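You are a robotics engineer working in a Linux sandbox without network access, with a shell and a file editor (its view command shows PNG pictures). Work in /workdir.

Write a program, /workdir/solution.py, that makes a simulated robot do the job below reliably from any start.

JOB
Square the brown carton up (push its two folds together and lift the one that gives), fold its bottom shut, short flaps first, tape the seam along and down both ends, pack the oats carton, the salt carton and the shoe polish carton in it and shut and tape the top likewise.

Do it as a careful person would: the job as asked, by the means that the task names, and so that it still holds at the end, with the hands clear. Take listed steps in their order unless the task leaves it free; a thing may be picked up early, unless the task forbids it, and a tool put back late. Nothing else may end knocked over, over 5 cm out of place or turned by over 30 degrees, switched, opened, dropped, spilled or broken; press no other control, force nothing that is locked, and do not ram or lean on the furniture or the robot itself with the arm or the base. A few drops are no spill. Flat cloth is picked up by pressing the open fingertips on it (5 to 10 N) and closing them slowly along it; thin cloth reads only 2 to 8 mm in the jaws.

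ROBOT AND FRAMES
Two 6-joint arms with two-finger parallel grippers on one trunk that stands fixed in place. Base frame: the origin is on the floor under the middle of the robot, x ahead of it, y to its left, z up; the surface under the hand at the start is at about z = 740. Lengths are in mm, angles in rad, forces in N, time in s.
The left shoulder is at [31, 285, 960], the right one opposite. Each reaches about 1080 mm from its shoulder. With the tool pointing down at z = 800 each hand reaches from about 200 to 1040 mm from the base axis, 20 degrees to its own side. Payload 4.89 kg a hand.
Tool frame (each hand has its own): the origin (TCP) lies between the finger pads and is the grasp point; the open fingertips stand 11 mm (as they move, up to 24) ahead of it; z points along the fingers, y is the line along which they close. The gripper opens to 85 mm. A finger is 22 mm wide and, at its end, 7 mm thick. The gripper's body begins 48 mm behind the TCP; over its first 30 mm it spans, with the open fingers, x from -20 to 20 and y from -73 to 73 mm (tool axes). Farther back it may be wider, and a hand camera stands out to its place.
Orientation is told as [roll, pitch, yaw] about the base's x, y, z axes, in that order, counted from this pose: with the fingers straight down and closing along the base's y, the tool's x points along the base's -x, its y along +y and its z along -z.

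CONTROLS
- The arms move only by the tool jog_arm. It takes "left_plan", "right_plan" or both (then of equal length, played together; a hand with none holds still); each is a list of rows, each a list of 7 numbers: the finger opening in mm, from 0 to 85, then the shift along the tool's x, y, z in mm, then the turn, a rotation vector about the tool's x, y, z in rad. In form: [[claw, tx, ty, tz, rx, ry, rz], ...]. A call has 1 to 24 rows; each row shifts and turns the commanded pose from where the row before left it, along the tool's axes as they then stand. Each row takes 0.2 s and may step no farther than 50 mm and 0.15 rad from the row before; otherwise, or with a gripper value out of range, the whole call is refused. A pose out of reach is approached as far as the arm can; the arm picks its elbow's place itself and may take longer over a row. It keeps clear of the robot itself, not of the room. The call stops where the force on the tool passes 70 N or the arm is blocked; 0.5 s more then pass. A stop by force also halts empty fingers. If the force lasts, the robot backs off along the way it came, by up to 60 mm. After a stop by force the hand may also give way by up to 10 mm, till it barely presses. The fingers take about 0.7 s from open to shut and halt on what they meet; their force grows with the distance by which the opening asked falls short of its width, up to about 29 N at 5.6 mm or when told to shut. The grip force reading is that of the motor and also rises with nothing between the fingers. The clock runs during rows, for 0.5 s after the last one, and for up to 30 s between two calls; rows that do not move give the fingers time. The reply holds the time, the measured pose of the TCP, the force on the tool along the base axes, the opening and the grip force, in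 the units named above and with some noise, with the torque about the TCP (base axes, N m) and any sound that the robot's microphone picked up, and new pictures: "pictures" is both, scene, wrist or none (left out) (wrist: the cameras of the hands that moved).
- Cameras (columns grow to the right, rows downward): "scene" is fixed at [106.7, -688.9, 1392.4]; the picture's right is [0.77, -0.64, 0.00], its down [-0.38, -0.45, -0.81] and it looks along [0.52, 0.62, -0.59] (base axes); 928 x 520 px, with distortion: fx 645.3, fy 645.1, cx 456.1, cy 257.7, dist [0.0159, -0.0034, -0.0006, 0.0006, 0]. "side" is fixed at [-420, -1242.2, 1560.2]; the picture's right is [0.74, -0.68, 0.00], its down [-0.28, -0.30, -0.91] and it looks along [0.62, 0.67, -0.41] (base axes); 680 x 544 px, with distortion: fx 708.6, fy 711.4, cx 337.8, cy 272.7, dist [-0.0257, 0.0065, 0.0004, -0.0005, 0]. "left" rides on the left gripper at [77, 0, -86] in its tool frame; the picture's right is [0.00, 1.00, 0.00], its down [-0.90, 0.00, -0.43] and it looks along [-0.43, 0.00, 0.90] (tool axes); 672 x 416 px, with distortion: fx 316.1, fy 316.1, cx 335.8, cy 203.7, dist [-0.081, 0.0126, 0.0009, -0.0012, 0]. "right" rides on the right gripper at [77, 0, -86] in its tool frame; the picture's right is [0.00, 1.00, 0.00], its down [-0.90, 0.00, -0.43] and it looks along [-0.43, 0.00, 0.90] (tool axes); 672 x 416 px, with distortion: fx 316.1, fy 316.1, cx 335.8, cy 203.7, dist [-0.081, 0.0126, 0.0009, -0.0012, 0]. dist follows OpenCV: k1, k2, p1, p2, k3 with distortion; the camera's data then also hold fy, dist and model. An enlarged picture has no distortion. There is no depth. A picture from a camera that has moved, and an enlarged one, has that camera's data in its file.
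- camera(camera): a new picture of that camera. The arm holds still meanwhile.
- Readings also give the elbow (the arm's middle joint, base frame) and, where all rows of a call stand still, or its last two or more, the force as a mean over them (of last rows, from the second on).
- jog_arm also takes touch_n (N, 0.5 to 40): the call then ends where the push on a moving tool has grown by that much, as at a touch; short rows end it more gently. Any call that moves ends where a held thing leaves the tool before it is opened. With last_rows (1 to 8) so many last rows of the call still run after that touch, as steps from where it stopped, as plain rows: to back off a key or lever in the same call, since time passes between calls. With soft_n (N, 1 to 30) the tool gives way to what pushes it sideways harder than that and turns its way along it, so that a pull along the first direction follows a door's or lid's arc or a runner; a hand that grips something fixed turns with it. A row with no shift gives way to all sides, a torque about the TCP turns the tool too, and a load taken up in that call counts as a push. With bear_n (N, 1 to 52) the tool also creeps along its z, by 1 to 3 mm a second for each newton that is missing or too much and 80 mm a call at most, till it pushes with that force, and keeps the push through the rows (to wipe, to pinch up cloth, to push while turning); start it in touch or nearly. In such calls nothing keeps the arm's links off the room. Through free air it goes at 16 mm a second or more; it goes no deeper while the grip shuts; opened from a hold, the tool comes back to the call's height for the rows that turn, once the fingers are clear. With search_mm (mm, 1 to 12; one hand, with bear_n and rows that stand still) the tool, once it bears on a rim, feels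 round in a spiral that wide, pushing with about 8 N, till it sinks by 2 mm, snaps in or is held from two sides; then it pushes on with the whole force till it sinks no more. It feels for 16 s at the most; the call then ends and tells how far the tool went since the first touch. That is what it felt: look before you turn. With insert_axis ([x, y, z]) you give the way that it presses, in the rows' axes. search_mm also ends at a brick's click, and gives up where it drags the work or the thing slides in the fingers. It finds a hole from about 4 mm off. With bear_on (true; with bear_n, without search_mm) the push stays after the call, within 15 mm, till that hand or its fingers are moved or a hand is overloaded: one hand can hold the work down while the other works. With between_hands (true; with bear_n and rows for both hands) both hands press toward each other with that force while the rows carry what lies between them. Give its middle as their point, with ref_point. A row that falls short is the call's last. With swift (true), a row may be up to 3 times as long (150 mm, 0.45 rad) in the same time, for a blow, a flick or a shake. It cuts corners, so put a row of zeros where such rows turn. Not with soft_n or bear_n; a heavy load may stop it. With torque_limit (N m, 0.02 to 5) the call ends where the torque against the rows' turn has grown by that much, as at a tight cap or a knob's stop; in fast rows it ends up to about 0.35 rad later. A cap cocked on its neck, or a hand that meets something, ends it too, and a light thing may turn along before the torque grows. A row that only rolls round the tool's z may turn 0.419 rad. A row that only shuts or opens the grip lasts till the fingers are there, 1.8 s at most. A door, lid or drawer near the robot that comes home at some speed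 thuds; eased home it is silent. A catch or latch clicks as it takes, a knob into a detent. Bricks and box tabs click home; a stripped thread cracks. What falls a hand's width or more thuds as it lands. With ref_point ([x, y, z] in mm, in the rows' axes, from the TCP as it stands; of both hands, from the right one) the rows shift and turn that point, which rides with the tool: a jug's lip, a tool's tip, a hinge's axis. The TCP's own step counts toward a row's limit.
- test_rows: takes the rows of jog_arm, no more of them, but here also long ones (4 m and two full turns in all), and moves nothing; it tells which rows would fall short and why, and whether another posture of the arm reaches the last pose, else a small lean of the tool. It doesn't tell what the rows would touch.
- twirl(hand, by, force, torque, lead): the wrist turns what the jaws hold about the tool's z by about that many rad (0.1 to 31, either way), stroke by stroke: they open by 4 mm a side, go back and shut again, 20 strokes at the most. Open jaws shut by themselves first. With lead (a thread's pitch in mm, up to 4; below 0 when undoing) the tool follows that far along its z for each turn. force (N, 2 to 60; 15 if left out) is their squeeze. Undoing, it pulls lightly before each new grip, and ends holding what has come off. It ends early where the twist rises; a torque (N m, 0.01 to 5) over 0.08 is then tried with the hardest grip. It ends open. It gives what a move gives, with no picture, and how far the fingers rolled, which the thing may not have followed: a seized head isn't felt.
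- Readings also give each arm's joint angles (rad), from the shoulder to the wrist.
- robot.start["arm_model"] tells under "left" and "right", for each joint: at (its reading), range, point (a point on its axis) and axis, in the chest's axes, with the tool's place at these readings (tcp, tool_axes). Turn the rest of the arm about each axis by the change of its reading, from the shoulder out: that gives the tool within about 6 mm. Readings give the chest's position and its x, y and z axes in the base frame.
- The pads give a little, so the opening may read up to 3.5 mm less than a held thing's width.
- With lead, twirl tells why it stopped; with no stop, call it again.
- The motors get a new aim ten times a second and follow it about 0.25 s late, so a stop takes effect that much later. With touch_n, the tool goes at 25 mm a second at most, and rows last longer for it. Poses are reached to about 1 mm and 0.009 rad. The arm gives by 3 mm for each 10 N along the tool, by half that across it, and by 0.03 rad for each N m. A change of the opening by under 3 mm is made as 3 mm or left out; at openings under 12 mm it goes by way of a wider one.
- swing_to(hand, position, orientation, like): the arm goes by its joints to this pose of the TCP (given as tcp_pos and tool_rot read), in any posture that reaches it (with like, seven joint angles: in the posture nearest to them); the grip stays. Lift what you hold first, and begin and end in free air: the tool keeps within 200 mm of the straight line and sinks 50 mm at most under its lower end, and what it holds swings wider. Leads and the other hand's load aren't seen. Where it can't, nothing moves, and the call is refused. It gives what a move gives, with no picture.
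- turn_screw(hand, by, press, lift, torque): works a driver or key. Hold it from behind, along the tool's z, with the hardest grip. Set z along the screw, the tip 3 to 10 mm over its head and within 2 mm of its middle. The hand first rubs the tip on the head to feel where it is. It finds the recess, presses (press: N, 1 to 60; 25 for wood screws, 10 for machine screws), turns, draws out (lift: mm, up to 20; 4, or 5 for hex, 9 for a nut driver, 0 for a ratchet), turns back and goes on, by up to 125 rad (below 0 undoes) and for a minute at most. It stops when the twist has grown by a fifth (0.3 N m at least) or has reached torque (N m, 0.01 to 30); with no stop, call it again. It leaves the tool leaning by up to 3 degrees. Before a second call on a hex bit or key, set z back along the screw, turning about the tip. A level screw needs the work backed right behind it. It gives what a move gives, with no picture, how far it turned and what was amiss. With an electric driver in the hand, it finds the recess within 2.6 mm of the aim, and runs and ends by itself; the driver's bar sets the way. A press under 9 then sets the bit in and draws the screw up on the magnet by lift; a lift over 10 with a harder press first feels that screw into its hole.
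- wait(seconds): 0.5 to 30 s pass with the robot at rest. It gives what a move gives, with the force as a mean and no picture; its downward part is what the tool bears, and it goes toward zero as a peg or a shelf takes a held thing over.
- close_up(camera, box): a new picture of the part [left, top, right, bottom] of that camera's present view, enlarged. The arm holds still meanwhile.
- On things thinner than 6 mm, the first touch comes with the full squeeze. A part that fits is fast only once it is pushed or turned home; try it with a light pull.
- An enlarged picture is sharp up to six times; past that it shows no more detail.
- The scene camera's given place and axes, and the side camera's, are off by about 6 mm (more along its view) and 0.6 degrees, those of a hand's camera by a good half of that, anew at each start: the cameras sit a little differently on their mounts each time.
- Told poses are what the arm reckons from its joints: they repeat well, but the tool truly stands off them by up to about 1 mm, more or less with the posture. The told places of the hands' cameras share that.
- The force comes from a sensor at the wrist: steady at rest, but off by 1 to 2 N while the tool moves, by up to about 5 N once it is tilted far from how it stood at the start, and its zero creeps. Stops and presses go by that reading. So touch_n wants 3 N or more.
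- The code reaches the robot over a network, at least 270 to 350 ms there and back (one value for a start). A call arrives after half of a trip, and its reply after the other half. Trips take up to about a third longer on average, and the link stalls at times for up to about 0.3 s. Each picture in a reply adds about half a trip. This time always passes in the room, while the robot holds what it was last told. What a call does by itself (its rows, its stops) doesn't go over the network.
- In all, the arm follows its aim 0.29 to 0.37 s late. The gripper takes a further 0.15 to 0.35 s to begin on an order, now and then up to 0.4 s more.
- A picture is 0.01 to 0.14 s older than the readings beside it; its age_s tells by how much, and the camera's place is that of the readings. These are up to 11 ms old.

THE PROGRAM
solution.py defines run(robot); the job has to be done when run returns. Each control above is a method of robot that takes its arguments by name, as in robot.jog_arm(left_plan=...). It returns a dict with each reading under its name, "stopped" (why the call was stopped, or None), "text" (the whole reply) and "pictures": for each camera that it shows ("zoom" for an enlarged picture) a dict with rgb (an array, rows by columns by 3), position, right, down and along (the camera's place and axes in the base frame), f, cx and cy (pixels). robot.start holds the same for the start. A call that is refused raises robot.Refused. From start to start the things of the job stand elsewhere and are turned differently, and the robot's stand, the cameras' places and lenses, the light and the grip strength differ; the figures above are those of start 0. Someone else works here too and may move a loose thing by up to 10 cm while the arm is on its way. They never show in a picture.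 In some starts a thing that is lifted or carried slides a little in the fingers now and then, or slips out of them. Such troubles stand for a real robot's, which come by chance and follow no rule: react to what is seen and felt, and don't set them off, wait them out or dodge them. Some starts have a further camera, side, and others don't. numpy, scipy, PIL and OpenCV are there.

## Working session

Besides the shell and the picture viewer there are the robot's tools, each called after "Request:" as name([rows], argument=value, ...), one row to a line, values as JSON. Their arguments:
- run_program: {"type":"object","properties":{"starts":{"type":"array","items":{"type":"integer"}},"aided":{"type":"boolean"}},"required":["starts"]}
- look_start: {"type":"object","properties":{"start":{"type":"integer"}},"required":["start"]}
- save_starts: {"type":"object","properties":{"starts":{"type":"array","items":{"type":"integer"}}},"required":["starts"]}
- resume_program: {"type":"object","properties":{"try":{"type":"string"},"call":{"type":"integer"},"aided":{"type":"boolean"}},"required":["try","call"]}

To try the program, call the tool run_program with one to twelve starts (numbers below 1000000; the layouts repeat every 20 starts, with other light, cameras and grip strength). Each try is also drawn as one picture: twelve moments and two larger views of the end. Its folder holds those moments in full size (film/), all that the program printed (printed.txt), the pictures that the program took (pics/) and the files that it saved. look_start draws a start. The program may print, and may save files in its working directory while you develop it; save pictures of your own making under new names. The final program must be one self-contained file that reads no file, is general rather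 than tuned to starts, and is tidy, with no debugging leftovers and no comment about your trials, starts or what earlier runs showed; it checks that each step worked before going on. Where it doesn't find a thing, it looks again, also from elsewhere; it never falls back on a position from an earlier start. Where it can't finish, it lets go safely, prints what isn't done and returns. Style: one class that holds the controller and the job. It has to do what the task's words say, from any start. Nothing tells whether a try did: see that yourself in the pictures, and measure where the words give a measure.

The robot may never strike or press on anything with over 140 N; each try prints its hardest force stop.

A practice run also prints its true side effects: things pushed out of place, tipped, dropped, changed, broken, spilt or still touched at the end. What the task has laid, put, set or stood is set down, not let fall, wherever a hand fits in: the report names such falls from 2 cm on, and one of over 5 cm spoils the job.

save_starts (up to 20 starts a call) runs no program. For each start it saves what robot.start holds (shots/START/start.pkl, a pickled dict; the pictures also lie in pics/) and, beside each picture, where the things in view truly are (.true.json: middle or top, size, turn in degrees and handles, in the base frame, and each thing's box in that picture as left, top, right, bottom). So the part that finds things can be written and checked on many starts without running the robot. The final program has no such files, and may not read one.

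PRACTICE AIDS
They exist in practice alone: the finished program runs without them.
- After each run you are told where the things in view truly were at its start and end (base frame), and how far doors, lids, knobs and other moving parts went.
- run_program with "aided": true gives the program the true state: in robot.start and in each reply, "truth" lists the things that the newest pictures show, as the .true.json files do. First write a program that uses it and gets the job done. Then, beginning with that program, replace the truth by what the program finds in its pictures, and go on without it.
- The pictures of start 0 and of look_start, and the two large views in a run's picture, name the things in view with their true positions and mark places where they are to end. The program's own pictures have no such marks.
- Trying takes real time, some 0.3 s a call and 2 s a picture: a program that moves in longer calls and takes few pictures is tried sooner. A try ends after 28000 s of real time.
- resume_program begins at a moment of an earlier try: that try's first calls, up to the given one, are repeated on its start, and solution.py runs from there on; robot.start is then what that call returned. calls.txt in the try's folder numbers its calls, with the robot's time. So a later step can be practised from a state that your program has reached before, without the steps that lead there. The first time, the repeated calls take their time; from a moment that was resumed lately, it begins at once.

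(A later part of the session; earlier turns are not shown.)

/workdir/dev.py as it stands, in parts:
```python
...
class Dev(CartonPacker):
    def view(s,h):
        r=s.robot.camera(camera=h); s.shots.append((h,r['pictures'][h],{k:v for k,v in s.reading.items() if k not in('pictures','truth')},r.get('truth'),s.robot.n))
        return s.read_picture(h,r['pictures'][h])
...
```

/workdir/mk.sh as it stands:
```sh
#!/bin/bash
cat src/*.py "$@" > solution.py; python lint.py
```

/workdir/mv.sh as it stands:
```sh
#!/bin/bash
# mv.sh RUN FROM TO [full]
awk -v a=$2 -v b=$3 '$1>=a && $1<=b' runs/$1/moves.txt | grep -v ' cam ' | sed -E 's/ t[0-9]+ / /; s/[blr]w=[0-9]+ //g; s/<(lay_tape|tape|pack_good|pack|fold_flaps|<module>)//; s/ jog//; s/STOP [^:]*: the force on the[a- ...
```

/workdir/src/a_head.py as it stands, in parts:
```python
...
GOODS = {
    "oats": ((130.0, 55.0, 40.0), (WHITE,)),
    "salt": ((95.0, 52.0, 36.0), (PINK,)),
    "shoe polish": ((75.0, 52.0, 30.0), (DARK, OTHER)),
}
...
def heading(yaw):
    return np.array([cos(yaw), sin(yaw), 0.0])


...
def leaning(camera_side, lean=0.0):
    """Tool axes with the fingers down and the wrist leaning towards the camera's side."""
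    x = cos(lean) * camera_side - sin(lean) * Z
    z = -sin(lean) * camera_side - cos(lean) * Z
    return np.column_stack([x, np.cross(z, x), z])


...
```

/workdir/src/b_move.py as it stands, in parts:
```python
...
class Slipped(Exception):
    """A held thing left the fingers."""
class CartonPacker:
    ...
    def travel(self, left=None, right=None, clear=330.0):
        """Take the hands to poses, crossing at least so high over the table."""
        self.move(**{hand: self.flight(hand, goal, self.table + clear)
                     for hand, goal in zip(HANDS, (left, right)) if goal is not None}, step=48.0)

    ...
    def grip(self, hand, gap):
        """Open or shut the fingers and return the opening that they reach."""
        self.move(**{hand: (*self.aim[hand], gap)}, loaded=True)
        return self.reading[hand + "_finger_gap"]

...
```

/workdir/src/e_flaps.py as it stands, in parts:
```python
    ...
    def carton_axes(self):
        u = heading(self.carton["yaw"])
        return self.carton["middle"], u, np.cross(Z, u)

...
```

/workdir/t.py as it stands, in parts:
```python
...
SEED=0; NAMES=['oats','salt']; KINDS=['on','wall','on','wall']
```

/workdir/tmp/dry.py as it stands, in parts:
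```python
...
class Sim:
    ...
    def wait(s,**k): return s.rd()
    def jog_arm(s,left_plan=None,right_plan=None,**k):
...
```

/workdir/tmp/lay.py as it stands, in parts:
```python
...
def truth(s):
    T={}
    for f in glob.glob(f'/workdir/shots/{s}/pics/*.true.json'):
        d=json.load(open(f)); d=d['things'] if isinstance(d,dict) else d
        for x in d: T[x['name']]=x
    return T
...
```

```bash
cd /workdir; cat > tmp/t_gdrop3.py <<'E'
TRUTH=True
DONE=[]
def tg(p,n):
    t=p.robot.truth.get(n+' carton'); m,u,v=p.carton_axes()
    if not t: return '?'
    c=np.array(t['centre'],float); return '%s u%d v%d z%d t%d'%(n[:4],(c-m)@u,(c-m)@v,c[2]-740,t['tilt'])
_sgi=Dev.set_good_in
def set_good_in(s,hand,end):
    name=s.held[hand]; m,u,v=s.carton_axes()
    if name in KINDS and name not in DONE:
        rng=np.random.default_rng(int(s.carton['middle'][0]*10)+SEED+len(DONE)); DONE.append(name); kind=KINDS[name]
        others=[g for n,g in s.goods.items() if n!=name]
        if kind=='on' and others:
            o=min(others,key=lambda g:np.linalg.norm(g[:2]-m[:2])); at=np.r_[o[:2],0]+rng.uniform(25,55)*heading(rng.uniform(0,360))
        else:
            at=m+(rng.uniform(-110,0)*u+(88+rng.uniform(30,55))*v if rng.random()<.6 else -(124+rng.uniform(30,55))*u+rng.uniform(20,88)*v)
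        at[2]=s.table+253
        s.travel(**{hand:(at,leaning(heading(rng.uniform(60,200))))},clear=255.); s.held[hand]=None; s.grip(hand,85); s.robot.wait(seconds=1); s.view(hand)
        print('\n%d %s'%(s.robot.n,kind),tg(s,name),end=' ')
        raise Slipped('test')
    return _sgi(s,hand,end)
Dev.set_good_in=set_good_in
def rep(p): print('\n',' | '.join(tg(p,n) for n in GOODS))
STEPS=['pack',rep]
RESUME=['055_start135/state170','055_start139/state168','055_start123/state171','055_start130/state171','055_start120/state166','055_start127/state164']
E
(cat tmp/t_gdrop3.py; echo "SEED=0; KINDS={'oats':'on','salt':'on','shoe polish':'wall'}") > t.py; ./mk.sh dev.py t.py
```

```text
(no output)
```

Request:
resume_program(try="055_start135", call=170, aided=true)

```text
start 135: the program ran to its end; ended at 1231 s after 266 calls; force stops 0; side effects: none; picture: runs/066_start135/film.png
truly, at the start (base frame, mm): brown carton middle [720.0, -241.0, 742.0], turned -102.0 degrees; oats carton middle [786.0, 69.0, 760.0], turned 71.0 degrees; brown carton inside top [676.0, -231.0, 828.0], turned -102.0 degrees; salt carton middle [654.0, 86.0, 758.0], turned -80.0 degrees; shoe polish carton middle [624.0, -35.0, 755.0], turned 119.0 degrees; brown carton back bottom flap middle [592.0, -387.0, 752.0], turned to 0.0 degrees (shut 90.0, open 0.0); brown carton right bottom flap middle [588.0, -422.0, 745.0], turned to -0.0 degrees (shut 90.0, open 0.0); brown carton back wall middle [684.0, -407.0, 752.0], turned to 178.0 degrees (shut 90.0, open 0.0); brown carton right wall middle [676.0, -441.0, 745.0], turned to 2.0 degrees (shut 90.0, open 0.0); brown carton back top flap middle [775.0, -427.0, 752.0], turned to 0.0 degrees (shut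 90.0, open 0.0); brown carton right top flap middle [764.0, -460.0, 745.0], turned to -0.0 degrees (shut 90.0, open 0.0); brown carton front bottom flap middle [628.0, -221.0, 742.0], turned to 0.0 degrees (shut 90.0, open 0.0); eight tile middle [690.0, 310.0, 777.0], turned -90.0 degrees; brown carton left bottom flap middle [640.0, -187.0, 749.0], turned to 0.0 degrees (shut 90.0, open 0.0); brown carton left wall middle [728.0, -207.0, 749.0], turned to 2.0 degrees (shut 90.0, open 0.0); seven tile middle [760.0, 310.0, 777.0], turned -90.0 degrees
truly, at the end (base frame, mm): brown carton middle [694.0, -199.0, 792.0], turned -45.0 degrees; oats carton middle [573.0, -205.0, 767.0], turned -141.0 degrees; brown carton inside top [632.0, -260.0, 748.0], turned -45.0 degrees; salt carton middle [696.0, -309.0, 765.0], turned -115.0 degrees; shoe polish carton middle [632.0, -263.0, 759.0], turned 46.0 degrees; brown carton left top flap middle [547.0, -174.0, 883.0], turned to -0.0 degrees (shut 90.0, open 0.0); brown carton back top flap middle [572.0, -321.0, 887.0], turned to 1.1 degrees (shut 90.0, open 0.0); brown carton front top flap middle [695.0, -198.0, 886.0], turned to -1.5 degrees (shut 90.0, open 0.0); brown carton right top flap middle [719.0, -346.0, 883.0], turned to -0.0 degrees (shut 90.0, open 0.0); brown carton left wall middle [546.0, -174.0, 793.0], turned to 89.7 degrees (shut 90.0, open 0.0); brown carton back wall middle [571.0, -322.0, 793.0], turned to 90.3 degrees (shut 90.0, open 0.0); brown carton left bottom flap middle [577.0, -204.0, 746.0], turned to 89.7 degrees (shut 90.0, open 0.0); brown carton right wall middle [718.0, -347.0, 793.0], turned to 89.7 degrees (shut 90.0, open 0.0)
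truly, parts that move: brown carton back bottom flap turns from 90 (shut) to 0 (open) degrees: 0 at the start, 0 to 89.9 on the way, 89.9 at the end; brown carton right bottom flap turns from 90 (shut) to 0 (open) degrees: -0 at the start, -0 to 89.7 on the way, 89.7 at the end; brown carton back wall turns from 90 (shut) to 0 (open) degrees: 178 at the start, 90.3 to 178 on the way, 90.3 at the end; brown carton right wall turns from 90 (shut) to 0 (open) degrees: 2 at the start, 2 to 89.7 on the way, 89.7 at the end; brown carton back top flap turns from 90 (shut) to 0 (open) degrees: 0 at the start, 0 to 1.1 on the way, 1.1 at the end; brown carton right top flap turns from 90 (shut) to 0 (open) degrees: -0 at the start, -0 to -0 on the way, -0 at the end; brown carton front bottom flap turns from 90 (shut) to 0 (open) degrees: 0 at the start, 0 to 89.9 on the way, 89.9 at the end; brown carton left bottom flap turns from 90 (shut) to 0 (open) degrees: 0 at the start, 0 to 89.7 on the way, 89.7 at the end

196 on oats u-215 v81 z20 t0 [196 set_good_in<pack_good: test] 
259 on salt u-135 v143 z48 t0 [259 set_good_in<pack_good: test] 
331 wall shoe u-14 v148 z15 t0 [331 set_good_in<pack_good: test] [343 aside] [350 aside] [359 aside] [366 aside] [373 aside] [380 aside] [387 aside] [391 draw_aside<draw_aside: a pose is out of reach] [398 aside] 436; 
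 oats u-83 v-6 z27 t0 | salt u76 v5 z25 t0 | shoe u-1 v-6 z19 t0
436;
```

Request:
resume_program(try="055_start139", call=168, aided=true)

```text
start 139: the program ran to its end; ended at 1247 s after 275 calls; force stops 0; side effects: none; picture: runs/067_start139/film.png
truly, at the start (base frame, mm): brown carton middle [492.0, -179.0, 742.0], turned -71.0 degrees; oats carton middle [741.0, 93.0, 760.0], turned -122.0 degrees; brown carton inside top [450.0, -194.0, 828.0], turned -71.0 degrees; salt carton middle [520.0, 45.0, 758.0], turned -39.0 degrees; shoe polish carton middle [452.0, 145.0, 755.0], turned -16.0 degrees; brown carton back wall middle [548.0, -340.0, 752.0], turned to 178.0 degrees (shut 90.0, open 0.0); brown carton back top flap middle [637.0, -309.0, 752.0], turned to 0.0 degrees (shut 90.0, open 0.0); brown carton right wall middle [560.0, -373.0, 745.0], turned to 2.0 degrees (shut 90.0, open 0.0); brown carton right top flap middle [645.0, -343.0, 745.0], turned to -0.0 degrees (shut 90.0, open 0.0); seven tile middle [610.0, 360.0, 777.0], turned -90.0 degrees; brown carton back bottom flap middle [460.0, -371.0, 752.0], turned to 0.0 degrees (shut 90.0, open 0.0); brown carton right bottom flap middle [475.0, -402.0, 745.0], turned to -0.0 degrees (shut 90.0, open 0.0); eight tile middle [540.0, 360.0, 777.0], turned -90.0 degrees; brown carton front top flap middle [581.0, -148.0, 742.0], turned to 0.0 degrees (shut 90.0, open 0.0); six tile middle [610.0, 410.0, 777.0], turned -90.0 degrees; brown carton left wall middle [481.0, -146.0, 749.0], turned to 2.0 degrees (shut 90.0, open 0.0)
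truly, at the end (base frame, mm): brown carton middle [611.0, -128.0, 793.0], turned -45.0 degrees; oats carton middle [492.0, -138.0, 775.0], turned -137.0 degrees; brown carton inside top [550.0, -189.0, 748.0], turned -45.0 degrees; salt carton middle [553.0, -191.0, 762.0], turned 46.0 degrees; shoe polish carton middle [610.0, -250.0, 762.0], turned -129.0 degrees; brown carton left top flap middle [464.0, -104.0, 883.0], turned to 0.0 degrees (shut 90.0, open 0.0); brown carton back top flap middle [489.0, -251.0, 886.0], turned to 0.7 degrees (shut 90.0, open 0.0); brown carton front top flap middle [611.0, -128.0, 887.0], turned to -0.2 degrees (shut 90.0, open 0.0); brown carton right top flap middle [637.0, -276.0, 883.0], turned to -0.0 degrees (shut 90.0, open 0.0); brown carton left wall middle [464.0, -104.0, 793.0], turned to 89.7 degrees (shut 90.0, open 0.0); brown carton back wall middle [489.0, -251.0, 792.0], turned to 90.3 degrees (shut 90.0, open 0.0); brown carton left bottom flap middle [495.0, -134.0, 746.0], turned to 89.7 degrees (shut 90.0, open 0.0); brown carton right wall middle [637.0, -276.0, 793.0], turned to 89.7 degrees (shut 90.0, open 0.0)
truly, parts that move: brown carton back wall turns from 90 (shut) to 0 (open) degrees: 178 at the start, 90.3 to 178 on the way, 90.3 at the end; brown carton back top flap turns from 90 (shut) to 0 (open) degrees: 0 at the start, 0 to 0.8 on the way, 0.7 at the end; brown carton right wall turns from 90 (shut) to 0 (open) degrees: 2 at the start, 2 to 89.7 on the way, 89.7 at the end; brown carton right top flap turns from 90 (shut) to 0 (open) degrees: -0 at the start, -0 to -0 on the way, -0 at the end; brown carton back bottom flap turns from 90 (shut) to 0 (open) degrees: 0 at the start, 0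 to 89.9 on the way, 89.9 at the end; brown carton right bottom flap turns from 90 (shut) to 0 (open) degrees: -0 at the start, -0 to 89.7 on the way, 89.7 at the end; brown carton front top flap turns from 90 (shut) to 0 (open) degrees: 0 at the start, -0.2 to 0.5 on the way, -0.2 at the end; brown carton left wall turns from 90 (shut) to 0 (open) degrees: 2 at the start, 2 to 89.7 on the way, 89.7 at the end

196 on oats u-253 v17 z27 t90 [196 set_good_in<pack_good: test] 
269 on salt u-259 v109 z47 t90 [269 set_good_in<pack_good: test] [277 aside] [284 aside] [291 aside] [298 aside] [305 aside] [312 aside] [319 aside] [324 take_good<pack_good: the salt carton could not be taken] 
354 wall shoe u-73 v130 z15 t0 [354 set_good_in<pack_good: test] [362 aside] [409 aside] 443; 
 oats u-79 v-5 z35 t90 | salt u0 v-1 z22 t0 | shoe u82 v-3 z22 t0
443;
```

```bash
cd /workdir; ./mv.sh 066_start135 338 404 | grep -v "travel<look" | cut -c1-150 | sed 's/c\[[^]]*\]//; s/y-45.0//'; echo; ./mv.sh 067_start139 275 325 | grep -v "travel<look" | cut -c1-150| sed 's/c\[[^]]*\]//; s/y-45.0//'; grep -h "@sh\|@salt" runs/066_start135/moves.txt | grep -o "^[0-9]* \|@s.*" | paste -s | cut -c1-1200;  grep -h "@salt" runs/067_start139/moves.txt | grep -o "^[0-9]* \|@salt[^]]*\]" | paste -s | cut -c1-1200
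```

```text
344 travel<draw_aside | r[732 -156 1070] F[0.9 -1.1 -0.3] g0/22   
345 travel<draw_aside | r[733 -145 897] F[1.3 -1.4 -0.7] g0/21   
346 draw_aside<draw_aside | r[733 -145 839] F[1.4 -1.3 -0.9] g0/21   
347 draw_aside<draw_aside | r[734 -145 796] F[0.9 -2. 2.8] g0/26   
351 travel<draw_aside | r[725 -144 1071] F[1.3 -1. 0.2] g0/29   
352 travel<draw_aside | r[734 -140 896] F[1.4 -0.7 0.1] g0/29   
353 draw_aside<draw_aside | r[735 -140 835] F[1.6 -1.1 -0.5] g0/28   
354 draw_aside<draw_aside | r[733 -140 802] F[1.5 -0.8 0.1] g0/29   
360 travel<draw_aside | r[734 -151 1071] F[1.5 -0.8 -0.3] g0/24   
361 travel<draw_aside | r[733 -144 897] F[1.6 -1.3 0.2] g0/24   
362 draw_aside<draw_aside | r[734 -142 838] F[1.2 -1.5 0.6] g0/23   
363 draw_aside<draw_aside | r[732 -144 798] F[2.2 -1.3 -0.1] g0/24   
367 travel<draw_aside | r[724 -143 1071] F[1.1 -0.8 0.1] g0/28   
368 travel<draw_aside | r[734 -138 897] F[1.4 -1.2 0.3] g0/28   
369 draw_aside<draw_aside | r[733 -139 840] F[1.9 -1.5 0.2] g0/28   
370 draw_aside<draw_aside | r[733 -139 800] F[1.7 -1.2 0.4] g0/28   
374 travel<draw_aside | r[725 -142 1071] F[1. -0.8 -0.7] g0/22   
375 travel<draw_aside | r[734 -138 897] F[0.7 -1.1 0. ] g0/21   
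376 draw_aside<draw_aside | r[734 -139 838] F[1.6 -1.6 0.3] g0/21   
377 draw_aside<draw_aside | r[734 -139 803] F[1.5 -1. -0.2] g0/21   
381 travel<draw_aside | r[724 -142 1071] F[2.1 -1.1 -0.1] g0/29   
382 travel<draw_aside | r[734 -139 897] F[1.5 -1.2 -0.1] g0/28   
383 draw_aside<draw_aside | r[735 -138 838] F[1.4 -1.4 -0.1] g0/29   
384 draw_aside<draw_aside | r[734 -139 799] F[1.6 -1.7 0. ] g0/29   
388 travel<draw_aside | r[725 -141 1070] F[1. -1. 0.2] g0/22   
389 travel<draw_aside | r[734 -139 897] F[1.4 -1.1 -0.2] g0/22   
390 draw_aside<draw_aside | r[735 -138 838] F[1.6 -1.6 -0.2] g0/22   
391 draw_aside<draw_aside | r[735 -137 807] F[1.3 -1. -0.1] g0/22   
394 see upright [637.2 -257.8 793. ] y-44.8 sh90 [0.4 0.8 3.1 -4. ] met 0.95 |   
399 travel<draw_aside | l[734 -143 896] F[-0.5 0.7 0.5] g0/29   
400 draw_aside<draw_aside | l[735 -141 837] F[-0.7 1.3 0.2] g0/29   
401 draw_aside<draw_aside | l[735 -142 796] F[-1.5 0.6 1.4] g0/29 TOUCH [632. -260.5 793. ]  
402 stroke<draw_aside | l[773 -75 796] F[-3. -1. 11.4] g0/26   @shoe[769 -76 755 86 0]
403 draw_aside<draw_aside | l[772 -74 820] F[-1.3 0.7 0. ] g0/28   

278 travel<draw_aside | l[442 70 962] F[-0.5 2.2 -0.6] g0/16   
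279 draw_aside<draw_aside | l[442 70 903] F[0.1 2.1 0.8] g0/16   
280 draw_aside<draw_aside | l[442 70 861] F[-0.7 2.3 0.2] g0/12 TOUCH [550. -189.5 792.5]  @salt[443 70 787 -107 90]
281 stroke<draw_aside | l[427 -10 860] F[-0.8 2.6 -0.2] g0/16   @salt[442 68 787 67 90]
282 draw_aside<draw_aside | l[427 -9 890] F[0.2 2. -0.8] g0/16   
285 travel<draw_aside | l[440 68 960] F[-0.4 2. 0.4] g0/18   
286 draw_aside<draw_aside | l[440 69 900] F[-0.8 2.5 0.4] g0/18   
287 draw_aside<draw_aside | l[440 69 861] F[0.2 1.8 0. ] g0/18 TOUCH [550. -189.5 792.5]  @salt[442 68 787 -48 90]
288 stroke<draw_aside | l[425 -10 859] F[-1.6 2.8 -0.1] g0/18   @salt[442 64 787 68 90]
289 draw_aside<draw_aside | l[425 -10 888] F[0.1 2.7 0. ] g0/18   
292 travel<draw_aside | l[441 65 962] F[-0.5 3. -0.8] g0/18   
293 draw_aside<draw_aside | l[440 66 903] F[-1.2 2.5 -0.3] g0/18   
294 draw_aside<draw_aside | l[440 65 861] F[-1.2 1.7 0.6] g0/12 TOUCH [550. -189.5 792.5]  @salt[442 64 787 -46 90]
295 stroke<draw_aside | l[427 -13 861] F[-0.7 1.6 -0.4] g0/18   @salt[442 62 787 -112 90]
296 draw_aside<draw_aside | l[427 -13 891] F[-1. 2.4 -0.8] g0/18   
299 travel<draw_aside | l[440 63 961] F[0. 2.5 0.3] g0/18   
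300 draw_aside<draw_aside | l[441 63 900] F[-0.9 1.8 0.1] g0/18   
301 draw_aside<draw_aside | l[440 63 861] F[-0.7 1.4 0.3] g0/18 TOUCH [550. -189.5 792.5]  @salt[442 62 787 -55 90]
302 stroke<draw_aside | l[426 -16 861] F[-0.4 1.5 -0.7] g0/18   @salt[441 59 787 -111 90]
303 draw_aside<draw_aside | l[426 -16 891] F[-0.5 2.4 -0.8] g0/18   
306 travel<draw_aside | l[439 59 961] F[-0.1 1.6 0.1] g0/18   
307 draw_aside<draw_aside | l[439 60 900] F[-0.7 2.2 0.2] g0/18   
308 draw_aside<draw_aside | l[439 60 861] F[0.1 2.1 0.3] g0/18 TOUCH [550. -189.5 792.5]  @salt[441 59 787 -39 90]
309 stroke<draw_aside | l[426 -20 858] F[-1.2 2.8 -0.4] g0/18   @salt[440 58 787 69 90]
310 draw_aside<draw_aside | l[426 -20 887] F[-0.4 3.3 -0.2] g0/18   
313 travel<draw_aside | l[438 58 962] F[-0.5 2.6 1.1] g0/16   
314 draw_aside<draw_aside | l[438 58 903] F[-1.2 2.4 0.7] g0/16   
315 draw_aside<draw_aside | l[438 58 861] F[-1.1 1.9 0.9] g0/15 TOUCH [550. -189.5 792.5]  @salt[440 58 787 -41 90]
316 stroke<draw_aside | l[426 -21 861] F[-0.9 3. 0. ] g0/16   @salt[439 55 787 -109 90]
317 draw_aside<draw_aside | l[426 -21 891] F[-1.1 2.3 -1. ] g0/16   
320 travel<draw_aside | l[437 55 961] F[-1.2 1.7 -0.3] g0/18   
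321 draw_aside<draw_aside | l[437 56 900] F[-0.8 2.7 0.1] g0/17   
322 draw_aside<draw_aside | l[437 56 861] F[-0.8 2.6 0.2] g0/18 TOUCH [550. -189.5 792.5]  @salt[439 55 787 -58 90]
323 stroke<draw_aside | l[423 -23 862] F[-0.5 2.4 0.2] g0/18   @salt[440 53 787 -109 90]
324 draw_aside<draw_aside | l[422 -23 892] F[-0.7 1.7 -0.3] g0/18   
171 	@salt[654  86 758 -80   0] @shoe[624 -35 755 119   0]	194 	@shoe[634 -33 755 119   0]	255 	@salt[632 -46 986 139   0]	256 	@salt[634 -54 984 131   0]	257 	@salt[640 -61 788 131   0] @shoe[637 -38 755 119   0]	285 	@shoe[634 -41 755 119   0]	287 	@salt[643 -61 788 130   0]	289 	@salt[ 622 -176  990  -10    9]	290 	@salt[ 661 -286  991 -137   17]	291 	@salt[ 662 -286  872 -136   11]	292 	@salt[ 660 -286  821 -136    8]	293 	@salt[ 661 -286  785 -136    8]	294 	@salt[ 660 -285  766 -136    8]	295 	@salt[ 662 -287  765 -136    0]	298 	@salt[ 689 -304  765 -119    0]	299 	@salt[ 696 -309  765 -115    0]	328 	@shoe[ 729 -140  981   89    1]	329 	@shoe[ 731 -142  755   85    0]	402 	@shoe[769 -76 755  86   0]	420 	@shoe[772 -76 755  86   0]	424 	@shoe[ 633 -262  982   44    9]	425 	@shoe[ 634 -262  864   45    4]	426 	@shoe[ 633 -263  810   45    4]	427 	@shoe[ 633 -263  774   45    4]	428 	@shoe[ 632 -263  759   46    0]
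169 	@salt[520  45 758 -39   0]	266 	@salt[ 466  125  984 -119    0]	267 	@salt[443  70 787  66  90]	280 	@salt[ 443   70  787 -107   90]	281 	@salt[442  68 787  67  90]	287 	@salt[442  68 787 -48  90]	288 	@salt[442  64 787  68  90]	294 	@salt[442  64 787 -46  90]	295 	@salt[ 442   62  787 -112   90]	301 	@salt[442  62 787 -55  90]	302 	@salt[ 441   59  787 -111   90]	308 	@salt[441  59 787 -39  90]	309 	@salt[440  58 787  69  90]	315 	@salt[440  58 787 -41  90]	316 	@salt[ 439   55  787 -109   90]	322 	@salt[439  55 787 -58  90]	323 	@salt[ 440   53  787 -109   90]	412 	@salt[440  53 787 -47  90]	413 	@salt[ 475  122  758 -110    0]	426 	@salt[ 472  123  758 -110    0]	430 	@salt[514 -76 985 112   0]	431 	@salt[ 553 -190  984   47    0]	432 	@salt[ 553 -189  867   47    0]	433 	@salt[ 554 -190  814   47    0]	434 	@salt[ 554 -190  778   47    0]	435 	@salt[ 553 -191  762   47    0]
```

```bash
cd /workdir; grep -n "^ *34[5-7]\b" runs/066_start135/calls.txt | cut -c1-300; cat > t.py <<'E'
def run(robot):
    r=robot.jog_arm(right_plan=[[0,-1.06,0,2.27,0,0,0]]*23,touch_n=4.); print(r['text'][:900])
E
./mk.sh t.py
```

```text
345:345 888.6 s jog_arm
346:346 894.4 s jog_arm
347:347 900.1 s jog_arm
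```

Request:
resume_program(try="066_start135", call=390)

```text
start 135: the program ran to its end; ended at 1095 s after 1 calls; force stops 0; side effects: order polish was dropped, not set down; shoe polish carton was let fall 22 cm into its place; picture: runs/068_start135/film.png
truly, at the start (base frame, mm): brown carton middle [720.0, -241.0, 742.0], turned -102.0 degrees; oats carton middle [786.0, 69.0, 760.0], turned 71.0 degrees; brown carton inside top [676.0, -231.0, 828.0], turned -102.0 degrees; salt carton middle [654.0, 86.0, 758.0], turned -80.0 degrees; shoe polish carton middle [624.0, -35.0, 755.0], turned 119.0 degrees; brown carton back bottom flap middle [592.0, -387.0, 752.0], turned to 0.0 degrees (shut 90.0, open 0.0); brown carton right bottom flap middle [588.0, -422.0, 745.0], turned to -0.0 degrees (shut 90.0, open 0.0); brown carton back wall middle [684.0, -407.0, 752.0], turned to 178.0 degrees (shut 90.0, open 0.0); brown carton right wall middle [676.0, -441.0, 745.0], turned to 2.0 degrees (shut 90.0, open 0.0); brown carton back top flap middle [775.0, -427.0, 752.0], turned to 0.0 degrees (shut 90.0, open 0.0); brown carton right top flap middle [764.0, -460.0, 745.0], turned to -0.0 degrees (shut 90.0, open 0.0); brown carton front bottom flap middle [628.0, -221.0, 742.0], turned to 0.0 degrees (shut 90.0, open 0.0); eight tile middle [690.0, 310.0, 777.0], turned -90.0 degrees; brown carton left bottom flap middle [640.0, -187.0, 749.0], turned to 0.0 degrees (shut 90.0, open 0.0); brown carton left wall middle [728.0, -207.0, 749.0], turned to 2.0 degrees (shut 90.0, open 0.0); seven tile middle [760.0, 310.0, 777.0], turned -90.0 degrees
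truly, at the end (base frame, mm): brown carton middle [694.0, -199.0, 792.0], turned -45.0 degrees; oats carton middle [573.0, -205.0, 767.0], turned -141.0 degrees; brown carton inside top [632.0, -260.0, 748.0], turned -45.0 degrees; salt carton middle [696.0, -309.0, 765.0], turned -115.0 degrees; shoe polish carton middle [731.0, -142.0, 755.0], turned 85.0 degrees; brown carton front top flap middle [695.0, -198.0, 886.0], turned to -1.5 degrees (shut 90.0, open 0.0); brown carton front bottom flap middle [663.0, -229.0, 742.0], turned to 89.9 degrees (shut 90.0, open 0.0); brown carton left bottom flap middle [577.0, -204.0, 746.0], turned to 89.7 degrees (shut 90.0, open 0.0); brown carton right bottom flap middle [688.0, -316.0, 746.0], turned to 89.7 degrees (shut 90.0, open 0.0); brown carton left wall middle [546.0, -174.0, 793.0], turned to 89.7 degrees (shut 90.0, open 0.0); brown carton back bottom flap middle [602.0, -291.0, 742.0], turned to 89.9 degrees (shut 90.0, open 0.0); brown carton left top flap middle [547.0, -174.0, 883.0], turned to -0.0 degrees (shut 90.0, open 0.0); brown carton right wall middle [718.0, -347.0, 793.0], turned to 89.7 degrees (shut 90.0, open 0.0); brown carton right top flap middle [719.0, -346.0, 883.0], turned to -0.0 degrees (shut 90.0, open 0.0); brown carton back wall middle [571.0, -322.0, 793.0], turned to 90.3 degrees (shut 90.0, open 0.0); brown carton back top flap middle [572.0, -321.0, 887.0], turned to 1.1 degrees (shut 90.0, open 0.0)
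truly, parts that move: brown carton back bottom flap turns from 90 (shut) to 0 (open) degrees: 0 at the start, 0 to 89.9 on the way, 89.9 at the end; brown carton right bottom flap turns from 90 (shut) to 0 (open) degrees: -0 at the start, -0 to 89.7 on the way, 89.7 at the end; brown carton back wall turns from 90 (shut) to 0 (open) degrees: 178 at the start, 90.3 to 178 on the way, 90.3 at the end; brown carton right wall turns from 90 (shut) to 0 (open) degrees: 2 at the start, 2 to 89.7 on the way, 89.7 at the end; brown carton back top flap turns from 90 (shut) to 0 (open) degrees: 0 at the start, 0 to 1.1 on the way, 1.1 at the end; brown carton right top flap turns from 90 (shut) to 0 (open) degrees: -0 at the start, -0 to -0 on the way, -0 at the end; brown carton front bottom flap turns from 90 (shut) to 0 (open) degrees: 0 at the start, 0 to 89.9 on the way, 89.9 at the end; brown carton left bottom flap turns from 90 (shut) to 0 (open) degrees: 0 at the start, 0 to 89.7 on the way, 89.7 at the end
time_s: 1095.3
left_tcp_pos: [479.3, -99.3, 1155.6]
left_tool_rot: [0.005, -0.433, -0.787]
left_ft_force: [-1.7, 0.4, 1.0]
left_ft_torque: [-0.04, -0.2, 0.03]
left_finger_gap: 85.3
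left_grip_force: 0.1
left_joint angles: [0.674, 0.166, 0.0, 1.52, 2.119, 1.527, -0.103]
left_elbow: [111.0, 370.9, 1379.0]
right_tcp_pos: [704.2, -169.5, 800.7]
right_tool_rot: [-0.003, -0.432, -2.353]
right_ft_force: [2.0, -0.8, -0.9]
right_ft_torque: [0.03, 0.3, -0.13]
right_finger_gap: 0.0
right_grip_force: 22.2
right_joint angles: [0.251, 0.883, 0.0, 1.141, 1.648, 1.784, 2.646]
right_elbow: [377.0, -332.0, 1230.2]
right joints allow a turn about the tool's z of: [0.349, -5.585]
chest position: [0.1, 0.2, 960.0]
chest axes: [[1.0, 0.0, 0.0], [0.0, 1.0, 0.0], [0.0, 0.0, 1.0]]
```

```bash
cd /workdir; grep "^347 \|^354 \|^401 " runs/066_start135/moves.txt; cat > t.py <<'E'
def run(robot):
    r=robot.jog_arm(right_plan=[[0,1.06,0,2.27,0,0,0]]*23,touch_n=4.); print(r['text'][:900])
E
./mk.sh t.py
```

```text
347 jog draw_aside<draw_aside | r[ 734 -145  796] F[ 0.9 -2.   2.8] g0/26 c[ 632.  -260.5  793. ] y-45.0 t90 bb=90 bw=90 fb=90 lb=90 lw=90 rb=90 rw=90 
354 jog draw_aside<draw_aside | r[ 733 -140  802] F[ 1.5 -0.8  0.1] g0/29 c[ 632.  -260.5  793. ] y-45.0 t90 bb=90 bw=90 fb=90 lb=90 lw=90 rb=90 rw=90 
401 jog draw_aside<draw_aside | l[ 735 -142  796] F[-1.5  0.6  1.4] g0/29 STOP row 20 (left hand): the force on the tool chang c[ 632.  -260.5  793. ] y-45.0 t90 bb=90 bw=90 fb=90 lb=90 lw=90 rb=90 rw=90 
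```

Request:
resume_program(try="066_start135", call=390)

```text
start 135: the program ran to its end; ended at 1095 s after 1 calls; force stops 0; side effects: order polish was dropped, not set down; shoe polish carton was let fall 22 cm into its place; picture: runs/069_start135/film.png
truly, at the start (base frame, mm): brown carton middle [720.0, -241.0, 742.0], turned -102.0 degrees; oats carton middle [786.0, 69.0, 760.0], turned 71.0 degrees; brown carton inside top [676.0, -231.0, 828.0], turned -102.0 degrees; salt carton middle [654.0, 86.0, 758.0], turned -80.0 degrees; shoe polish carton middle [624.0, -35.0, 755.0], turned 119.0 degrees; brown carton back bottom flap middle [592.0, -387.0, 752.0], turned to 0.0 degrees (shut 90.0, open 0.0); brown carton right bottom flap middle [588.0, -422.0, 745.0], turned to -0.0 degrees (shut 90.0, open 0.0); brown carton back wall middle [684.0, -407.0, 752.0], turned to 178.0 degrees (shut 90.0, open 0.0); brown carton right wall middle [676.0, -441.0, 745.0], turned to 2.0 degrees (shut 90.0, open 0.0); brown carton back top flap middle [775.0, -427.0, 752.0], turned to 0.0 degrees (shut 90.0, open 0.0); brown carton right top flap middle [764.0, -460.0, 745.0], turned to -0.0 degrees (shut 90.0, open 0.0); brown carton front bottom flap middle [628.0, -221.0, 742.0], turned to 0.0 degrees (shut 90.0, open 0.0); eight tile middle [690.0, 310.0, 777.0], turned -90.0 degrees; brown carton left bottom flap middle [640.0, -187.0, 749.0], turned to 0.0 degrees (shut 90.0, open 0.0); brown carton left wall middle [728.0, -207.0, 749.0], turned to 2.0 degrees (shut 90.0, open 0.0); seven tile middle [760.0, 310.0, 777.0], turned -90.0 degrees
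truly, at the end (base frame, mm): brown carton middle [694.0, -199.0, 792.0], turned -45.0 degrees; oats carton middle [573.0, -205.0, 767.0], turned -141.0 degrees; brown carton inside top [632.0, -260.0, 748.0], turned -45.0 degrees; salt carton middle [696.0, -309.0, 765.0], turned -115.0 degrees; shoe polish carton middle [731.0, -142.0, 755.0], turned 85.0 degrees; brown carton front top flap middle [695.0, -198.0, 886.0], turned to -1.5 degrees (shut 90.0, open 0.0); brown carton front bottom flap middle [663.0, -229.0, 742.0], turned to 89.9 degrees (shut 90.0, open 0.0); brown carton left bottom flap middle [577.0, -204.0, 746.0], turned to 89.7 degrees (shut 90.0, open 0.0); brown carton left wall middle [546.0, -174.0, 793.0], turned to 89.7 degrees (shut 90.0, open 0.0); brown carton right bottom flap middle [688.0, -316.0, 746.0], turned to 89.7 degrees (shut 90.0, open 0.0); brown carton left top flap middle [547.0, -174.0, 883.0], turned to -0.0 degrees (shut 90.0, open 0.0); brown carton right wall middle [718.0, -347.0, 793.0], turned to 89.7 degrees (shut 90.0, open 0.0); brown carton back bottom flap middle [602.0, -291.0, 742.0], turned to 89.9 degrees (shut 90.0, open 0.0); brown carton right top flap middle [719.0, -346.0, 883.0], turned to -0.0 degrees (shut 90.0, open 0.0); brown carton back wall middle [571.0, -322.0, 793.0], turned to 90.3 degrees (shut 90.0, open 0.0); brown carton back top flap middle [572.0, -321.0, 887.0], turned to 1.1 degrees (shut 90.0, open 0.0)
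truly, parts that move: brown carton back bottom flap turns from 90 (shut) to 0 (open) degrees: 0 at the start, 0 to 89.9 on the way, 89.9 at the end; brown carton right bottom flap turns from 90 (shut) to 0 (open) degrees: -0 at the start, -0 to 89.7 on the way, 89.7 at the end; brown carton back wall turns from 90 (shut) to 0 (open) degrees: 178 at the start, 90.3 to 178 on the way, 90.3 at the end; brown carton right wall turns from 90 (shut) to 0 (open) degrees: 2 at the start, 2 to 89.7 on the way, 89.7 at the end; brown carton back top flap turns from 90 (shut) to 0 (open) degrees: 0 at the start, 0 to 1.1 on the way, 1.1 at the end; brown carton right top flap turns from 90 (shut) to 0 (open) degrees: -0 at the start, -0 to -0 on the way, -0 at the end; brown carton front bottom flap turns from 90 (shut) to 0 (open) degrees: 0 at the start, 0 to 89.9 on the way, 89.9 at the end; brown carton left bottom flap turns from 90 (shut) to 0 (open) degrees: 0 at the start, 0 to 89.7 on the way, 89.7 at the end
time_s: 1095.3
left_tcp_pos: [479.3, -99.3, 1155.6]
left_tool_rot: [0.005, -0.433, -0.787]
left_ft_force: [-1.7, 0.4, 1.0]
left_ft_torque: [-0.04, -0.2, 0.03]
left_finger_gap: 85.3
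left_grip_force: 0.1
left_joint angles: [0.674, 0.166, 0.0, 1.52, 2.119, 1.529, -0.103]
left_elbow: [111.0, 370.9, 1379.0]
right_tcp_pos: [736.1, -137.3, 808.2]
right_tool_rot: [-0.003, -0.432, -2.353]
right_ft_force: [1.7, -0.9, 0.1]
right_ft_torque: [0.1, 0.22, -0.1]
right_finger_gap: 0.0
right_grip_force: 22.2
right_joint angles: [0.279, 0.984, 0.0, 0.923, 1.524, 1.773, 2.672]
right_elbow: [398.0, -316.0, 1195.2]
right joints allow a turn about the tool's z of: [0.349, -5.585]
chest position: [0.1, 0.2, 960.0]
chest axes: [[1.0, 0.0, 0.0], [0.0, 1.0, 0.0], [0.0, 0.0, 1.0]]
```

```bash
cd /workdir; cat > t.py <<'E'
def run(robot):
    p=[[0,1.06,0,2.27,0,0,0]]*23
    print(robot.test_rows(right_plan=p)['text'][:500])
    r=robot.jog_arm(right_plan=p,touch_n=4.); print(r['text'][780:], [k for k in r if not k.startswith(('left','right'))])
E
./mk.sh t.py
```

```text
(no output)
```

Request:
resume_program(try="066_start135", call=390)

```text
start 135: the program ran to its end; ended at 1096 s after 2 calls; force stops 0; side effects: order polish was dropped, not set down; shoe polish carton was let fall 22 cm into its place; picture: runs/070_start135/film.png
truly, at the start (base frame, mm): brown carton middle [720.0, -241.0, 742.0], turned -102.0 degrees; oats carton middle [786.0, 69.0, 760.0], turned 71.0 degrees; brown carton inside top [676.0, -231.0, 828.0], turned -102.0 degrees; salt carton middle [654.0, 86.0, 758.0], turned -80.0 degrees; shoe polish carton middle [624.0, -35.0, 755.0], turned 119.0 degrees; brown carton back bottom flap middle [592.0, -387.0, 752.0], turned to 0.0 degrees (shut 90.0, open 0.0); brown carton right bottom flap middle [588.0, -422.0, 745.0], turned to -0.0 degrees (shut 90.0, open 0.0); brown carton back wall middle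 [684.0, -407.0, 752.0], turned to 178.0 degrees (shut 90.0, open 0.0); brown carton right wall middle [676.0, -441.0, 745.0], turned to 2.0 degrees (shut 90.0, open 0.0); brown carton back top flap middle [775.0, -427.0, 752.0], turned to 0.0 degrees (shut 90.0, open 0.0); brown carton right top flap middle [764.0, -460.0, 745.0], turned to -0.0 degrees (shut 90.0, open 0.0); brown carton front bottom flap middle [628.0, -221.0, 742.0], turned to 0.0 degrees (shut 90.0, open 0.0); eight tile middle [690.0, 310.0, 777.0], turned -90.0 degrees; brown carton left bottom flap middle [640.0, -187.0, 749.0], turned to 0.0 degrees (shut 90.0, open 0.0); brown carton left wall middle [728.0, -207.0, 749.0], turned to 2.0 degrees (shut 90.0, open 0.0); seven tile middle [760.0, 310.0, 777.0], turned -90.0 degrees
truly, at the end (base frame, mm): brown carton middle [694.0, -199.0, 792.0], turned -45.0 degrees; oats carton middle [573.0, -205.0, 767.0], turned -141.0 degrees; brown carton inside top [632.0, -260.0, 748.0], turned -45.0 degrees; salt carton middle [696.0, -309.0, 765.0], turned -115.0 degrees; shoe polish carton middle [731.0, -142.0, 755.0], turned 85.0 degrees; brown carton front top flap middle [695.0, -198.0, 886.0], turned to -1.5 degrees (shut 90.0, open 0.0); brown carton front bottom flap middle [663.0, -229.0, 742.0], turned to 89.9 degrees (shut 90.0, open 0.0); brown carton left bottom flap middle [577.0, -204.0, 746.0], turned to 89.7 degrees (shut 90.0, open 0.0); brown carton left wall middle [546.0, -174.0, 793.0], turned to 89.7 degrees (shut 90.0, open 0.0); brown carton right bottom flap middle [688.0, -316.0, 746.0], turned to 89.7 degrees (shut 90.0, open 0.0); brown carton left top flap middle [547.0, -174.0, 883.0], turned to -0.0 degrees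 (shut 90.0, open 0.0); brown carton right wall middle [718.0, -347.0, 793.0], turned to 89.7 degrees (shut 90.0, open 0.0); brown carton back bottom flap middle [602.0, -291.0, 742.0], turned to 89.9 degrees (shut 90.0, open 0.0); brown carton right top flap middle [719.0, -346.0, 883.0], turned to -0.0 degrees (shut 90.0, open 0.0); brown carton back wall middle [571.0, -322.0, 793.0], turned to 90.3 degrees (shut 90.0, open 0.0); brown carton back top flap middle [572.0, -321.0, 887.0], turned to 1.1 degrees (shut 90.0, open 0.0)
truly, parts that move: brown carton back bottom flap turns from 90 (shut) to 0 (open) degrees: 0 at the start, 0 to 89.9 on the way, 89.9 at the end; brown carton right bottom flap turns from 90 (shut) to 0 (open) degrees: -0 at the start, -0 to 89.7 on the way, 89.7 at the end; brown carton back wall turns from 90 (shut) to 0 (open) degrees: 178 at the start, 90.3 to 178 on the way, 90.3 at the end; brown carton right wall turns from 90 (shut) to 0 (open) degrees: 2 at the start, 2 to 89.7 on the way, 89.7 at the end; brown carton back top flap turns from 90 (shut) to 0 (open) degrees: 0 at the start, 0 to 1.1 on the way, 1.1 at the end; brown carton right top flap turns from 90 (shut) to 0 (open) degrees: -0 at the start, -0 to -0 on the way, -0 at the end; brown carton front bottom flap turns from 90 (shut) to 0 (open) degrees: 0 at the start, 0 to 89.9 on the way, 89.9 at the end; brown carton left bottom flap turns from 90 (shut) to 0 (open) degrees: 0 at the start, 0 to 89.7 on the way, 89.7 at the end
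every row is in reach
 ['stopped', 'text', 'time_s', 'chest position', 'chest axes', 'pictures']
```

```bash
cd /workdir; ls runs/070_start135/film | head -20; python - <<'E'
import cv2,glob
f=sorted(glob.glob('/workdir/runs/070_start135/film/*'))
im=cv2.imread([x for x in f if x.endswith(('png','jpg'))][-1]); print(im.shape); cv2.imwrite('/workdir/tmp/m.png',im)
E
```

```text
00_1084s.png
01_1084s.png
02_1084s.png
03_1084s.png
04_1084s.png
05_1084s.png
06_1096s.png
07_1096s.png
08_1096s.png
09_1096s.png
10_1096s.png
11_1096s.png
(400, 640, 3)
```

View /workdir/tmp/m.png

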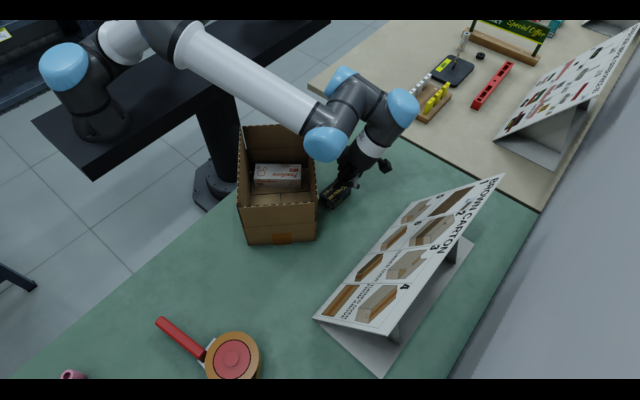

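```bash
cd /workdir; cat > t.py <<'E'
def run(robot):
    for k in range(6):
        r=robot.jog_arm(right_plan=[[0,1.06,0,2.27,0,0,0]]*4,touch_n=4.); print(r['time_s'],r['right_tcp_pos'],r['right_ft_force'],r['right_joint angles'],r['stopped'])
        if r['stopped']: break
E
./mk.sh t.py
```

```text
(no output)
```

Request:
resume_program(try="066_start135", call=390)

```text
start 135: the program ran to its end; ended at 1100 s after 6 calls; force stops 0; side effects: order polish was dropped, not set down; shoe polish carton was let fall 22 cm into its place; picture: runs/071_start135/film.png
truly, at the start (base frame, mm): brown carton middle [720.0, -241.0, 742.0], turned -102.0 degrees; oats carton middle [786.0, 69.0, 760.0], turned 71.0 degrees; brown carton inside top [676.0, -231.0, 828.0], turned -102.0 degrees; salt carton middle [654.0, 86.0, 758.0], turned -80.0 degrees; shoe polish carton middle [624.0, -35.0, 755.0], turned 119.0 degrees; brown carton back bottom flap middle [592.0, -387.0, 752.0], turned to 0.0 degrees (shut 90.0, open 0.0); brown carton right bottom flap middle [588.0, -422.0, 745.0], turned to -0.0 degrees (shut 90.0, open 0.0); brown carton back wall middle [684.0, -407.0, 752.0], turned to 178.0 degrees (shut 90.0, open 0.0); brown carton right wall middle [676.0, -441.0, 745.0], turned to 2.0 degrees (shut 90.0, open 0.0); brown carton back top flap middle [775.0, -427.0, 752.0], turned to 0.0 degrees (shut 90.0, open 0.0); brown carton right top flap middle [764.0, -460.0, 745.0], turned to -0.0 degrees (shut 90.0, open 0.0); brown carton front bottom flap middle [628.0, -221.0, 742.0], turned to 0.0 degrees (shut 90.0, open 0.0); eight tile middle [690.0, 310.0, 777.0], turned -90.0 degrees; brown carton left bottom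 flap middle [640.0, -187.0, 749.0], turned to 0.0 degrees (shut 90.0, open 0.0); brown carton left wall middle [728.0, -207.0, 749.0], turned to 2.0 degrees (shut 90.0, open 0.0); seven tile middle [760.0, 310.0, 777.0], turned -90.0 degrees
truly, at the end (base frame, mm): brown carton middle [694.0, -199.0, 792.0], turned -45.0 degrees; oats carton middle [573.0, -205.0, 767.0], turned -141.0 degrees; brown carton inside top [632.0, -260.0, 748.0], turned -45.0 degrees; salt carton middle [696.0, -309.0, 765.0], turned -115.0 degrees; shoe polish carton middle [731.0, -142.0, 755.0], turned 85.0 degrees; brown carton front top flap middle [695.0, -198.0, 886.0], turned to -1.5 degrees (shut 90.0, open 0.0); brown carton front bottom flap middle [663.0, -229.0, 742.0], turned to 89.9 degrees (shut 90.0, open 0.0); brown carton left bottom flap middle [577.0, -204.0, 746.0], turned to 89.7 degrees (shut 90.0, open 0.0); brown carton left wall middle [546.0, -174.0, 793.0], turned to 89.7 degrees (shut 90.0, open 0.0); brown carton right bottom flap middle [688.0, -316.0, 746.0], turned to 89.7 degrees (shut 90.0, open 0.0); brown carton left top flap middle [547.0, -174.0, 883.0], turned to -0.0 degrees (shut 90.0, open 0.0); brown carton right wall middle [718.0, -347.0, 793.0], turned to 89.7 degrees (shut 90.0, open 0.0); brown carton back bottom flap middle [602.0, -291.0, 742.0], turned to 89.9 degrees (shut 90.0, open 0.0); brown carton right top flap middle [719.0, -346.0, 883.0], turned to -0.0 degrees (shut 90.0, open 0.0); brown carton back wall middle [571.0, -322.0, 793.0], turned to 90.3 degrees (shut 90.0, open 0.0); brown carton back top flap middle [572.0, -321.0, 887.0], turned to 1.1 degrees (shut 90.0, open 0.0)
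truly, parts that move: brown carton back bottom flap turns from 90 (shut) to 0 (open) degrees: 0 at the start, 0 to 89.9 on the way, 89.9 at the end; brown carton right bottom flap turns from 90 (shut) to 0 (open) degrees: -0 at the start, -0 to 89.7 on the way, 89.7 at the end; brown carton back wall turns from 90 (shut) to 0 (open) degrees: 178 at the start, 90.3 to 178 on the way, 90.3 at the end; brown carton right wall turns from 90 (shut) to 0 (open) degrees: 2 at the start, 2 to 89.7 on the way, 89.7 at the end; brown carton back top flap turns from 90 (shut) to 0 (open) degrees: 0 at the start, 0 to 1.1 on the way, 1.1 at the end; brown carton right top flap turns from 90 (shut) to 0 (open) degrees: -0 at the start, -0 to -0 on the way, -0 at the end; brown carton front bottom flap turns from 90 (shut) to 0 (open) degrees: 0 at the start, 0 to 89.9 on the way, 89.9 at the end; brown carton left bottom flap turns from 90 (shut) to 0 (open) degrees: 0 at the start, 0 to 89.7 on the way, 89.7 at the end
1091.5 [735.7, -137.4, 827.5] [1.4, -1.5, -0.1] [0.279, 0.965, 0.0, 0.909, 1.491, 1.773, 2.672] None
1093.2 [735.6, -137.4, 817.8] [1.1, -1.0, 0.1] [0.279, 0.974, 0.0, 0.918, 1.506, 1.773, 2.672] None
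1095.0 [735.8, -137.6, 807.9] [1.7, -1.1, -0.2] [0.279, 0.984, 0.0, 0.925, 1.525, 1.773, 2.672] None
1096.7 [735.8, -137.6, 808.0] [1.7, -1.4, -0.5] [0.279, 0.984, 0.0, 0.925, 1.525, 1.773, 2.672] None
1098.4 [735.8, -137.6, 808.0] [1.4, -1.5, -0.4] [0.279, 0.984, 0.0, 0.925, 1.525, 1.773, 2.672] None
1100.1 [735.8, -137.6, 808.0] [1.7, -1.5, -0.5] [0.279, 0.984, 0.0, 0.925, 1.525, 1.773, 2.672] None
```

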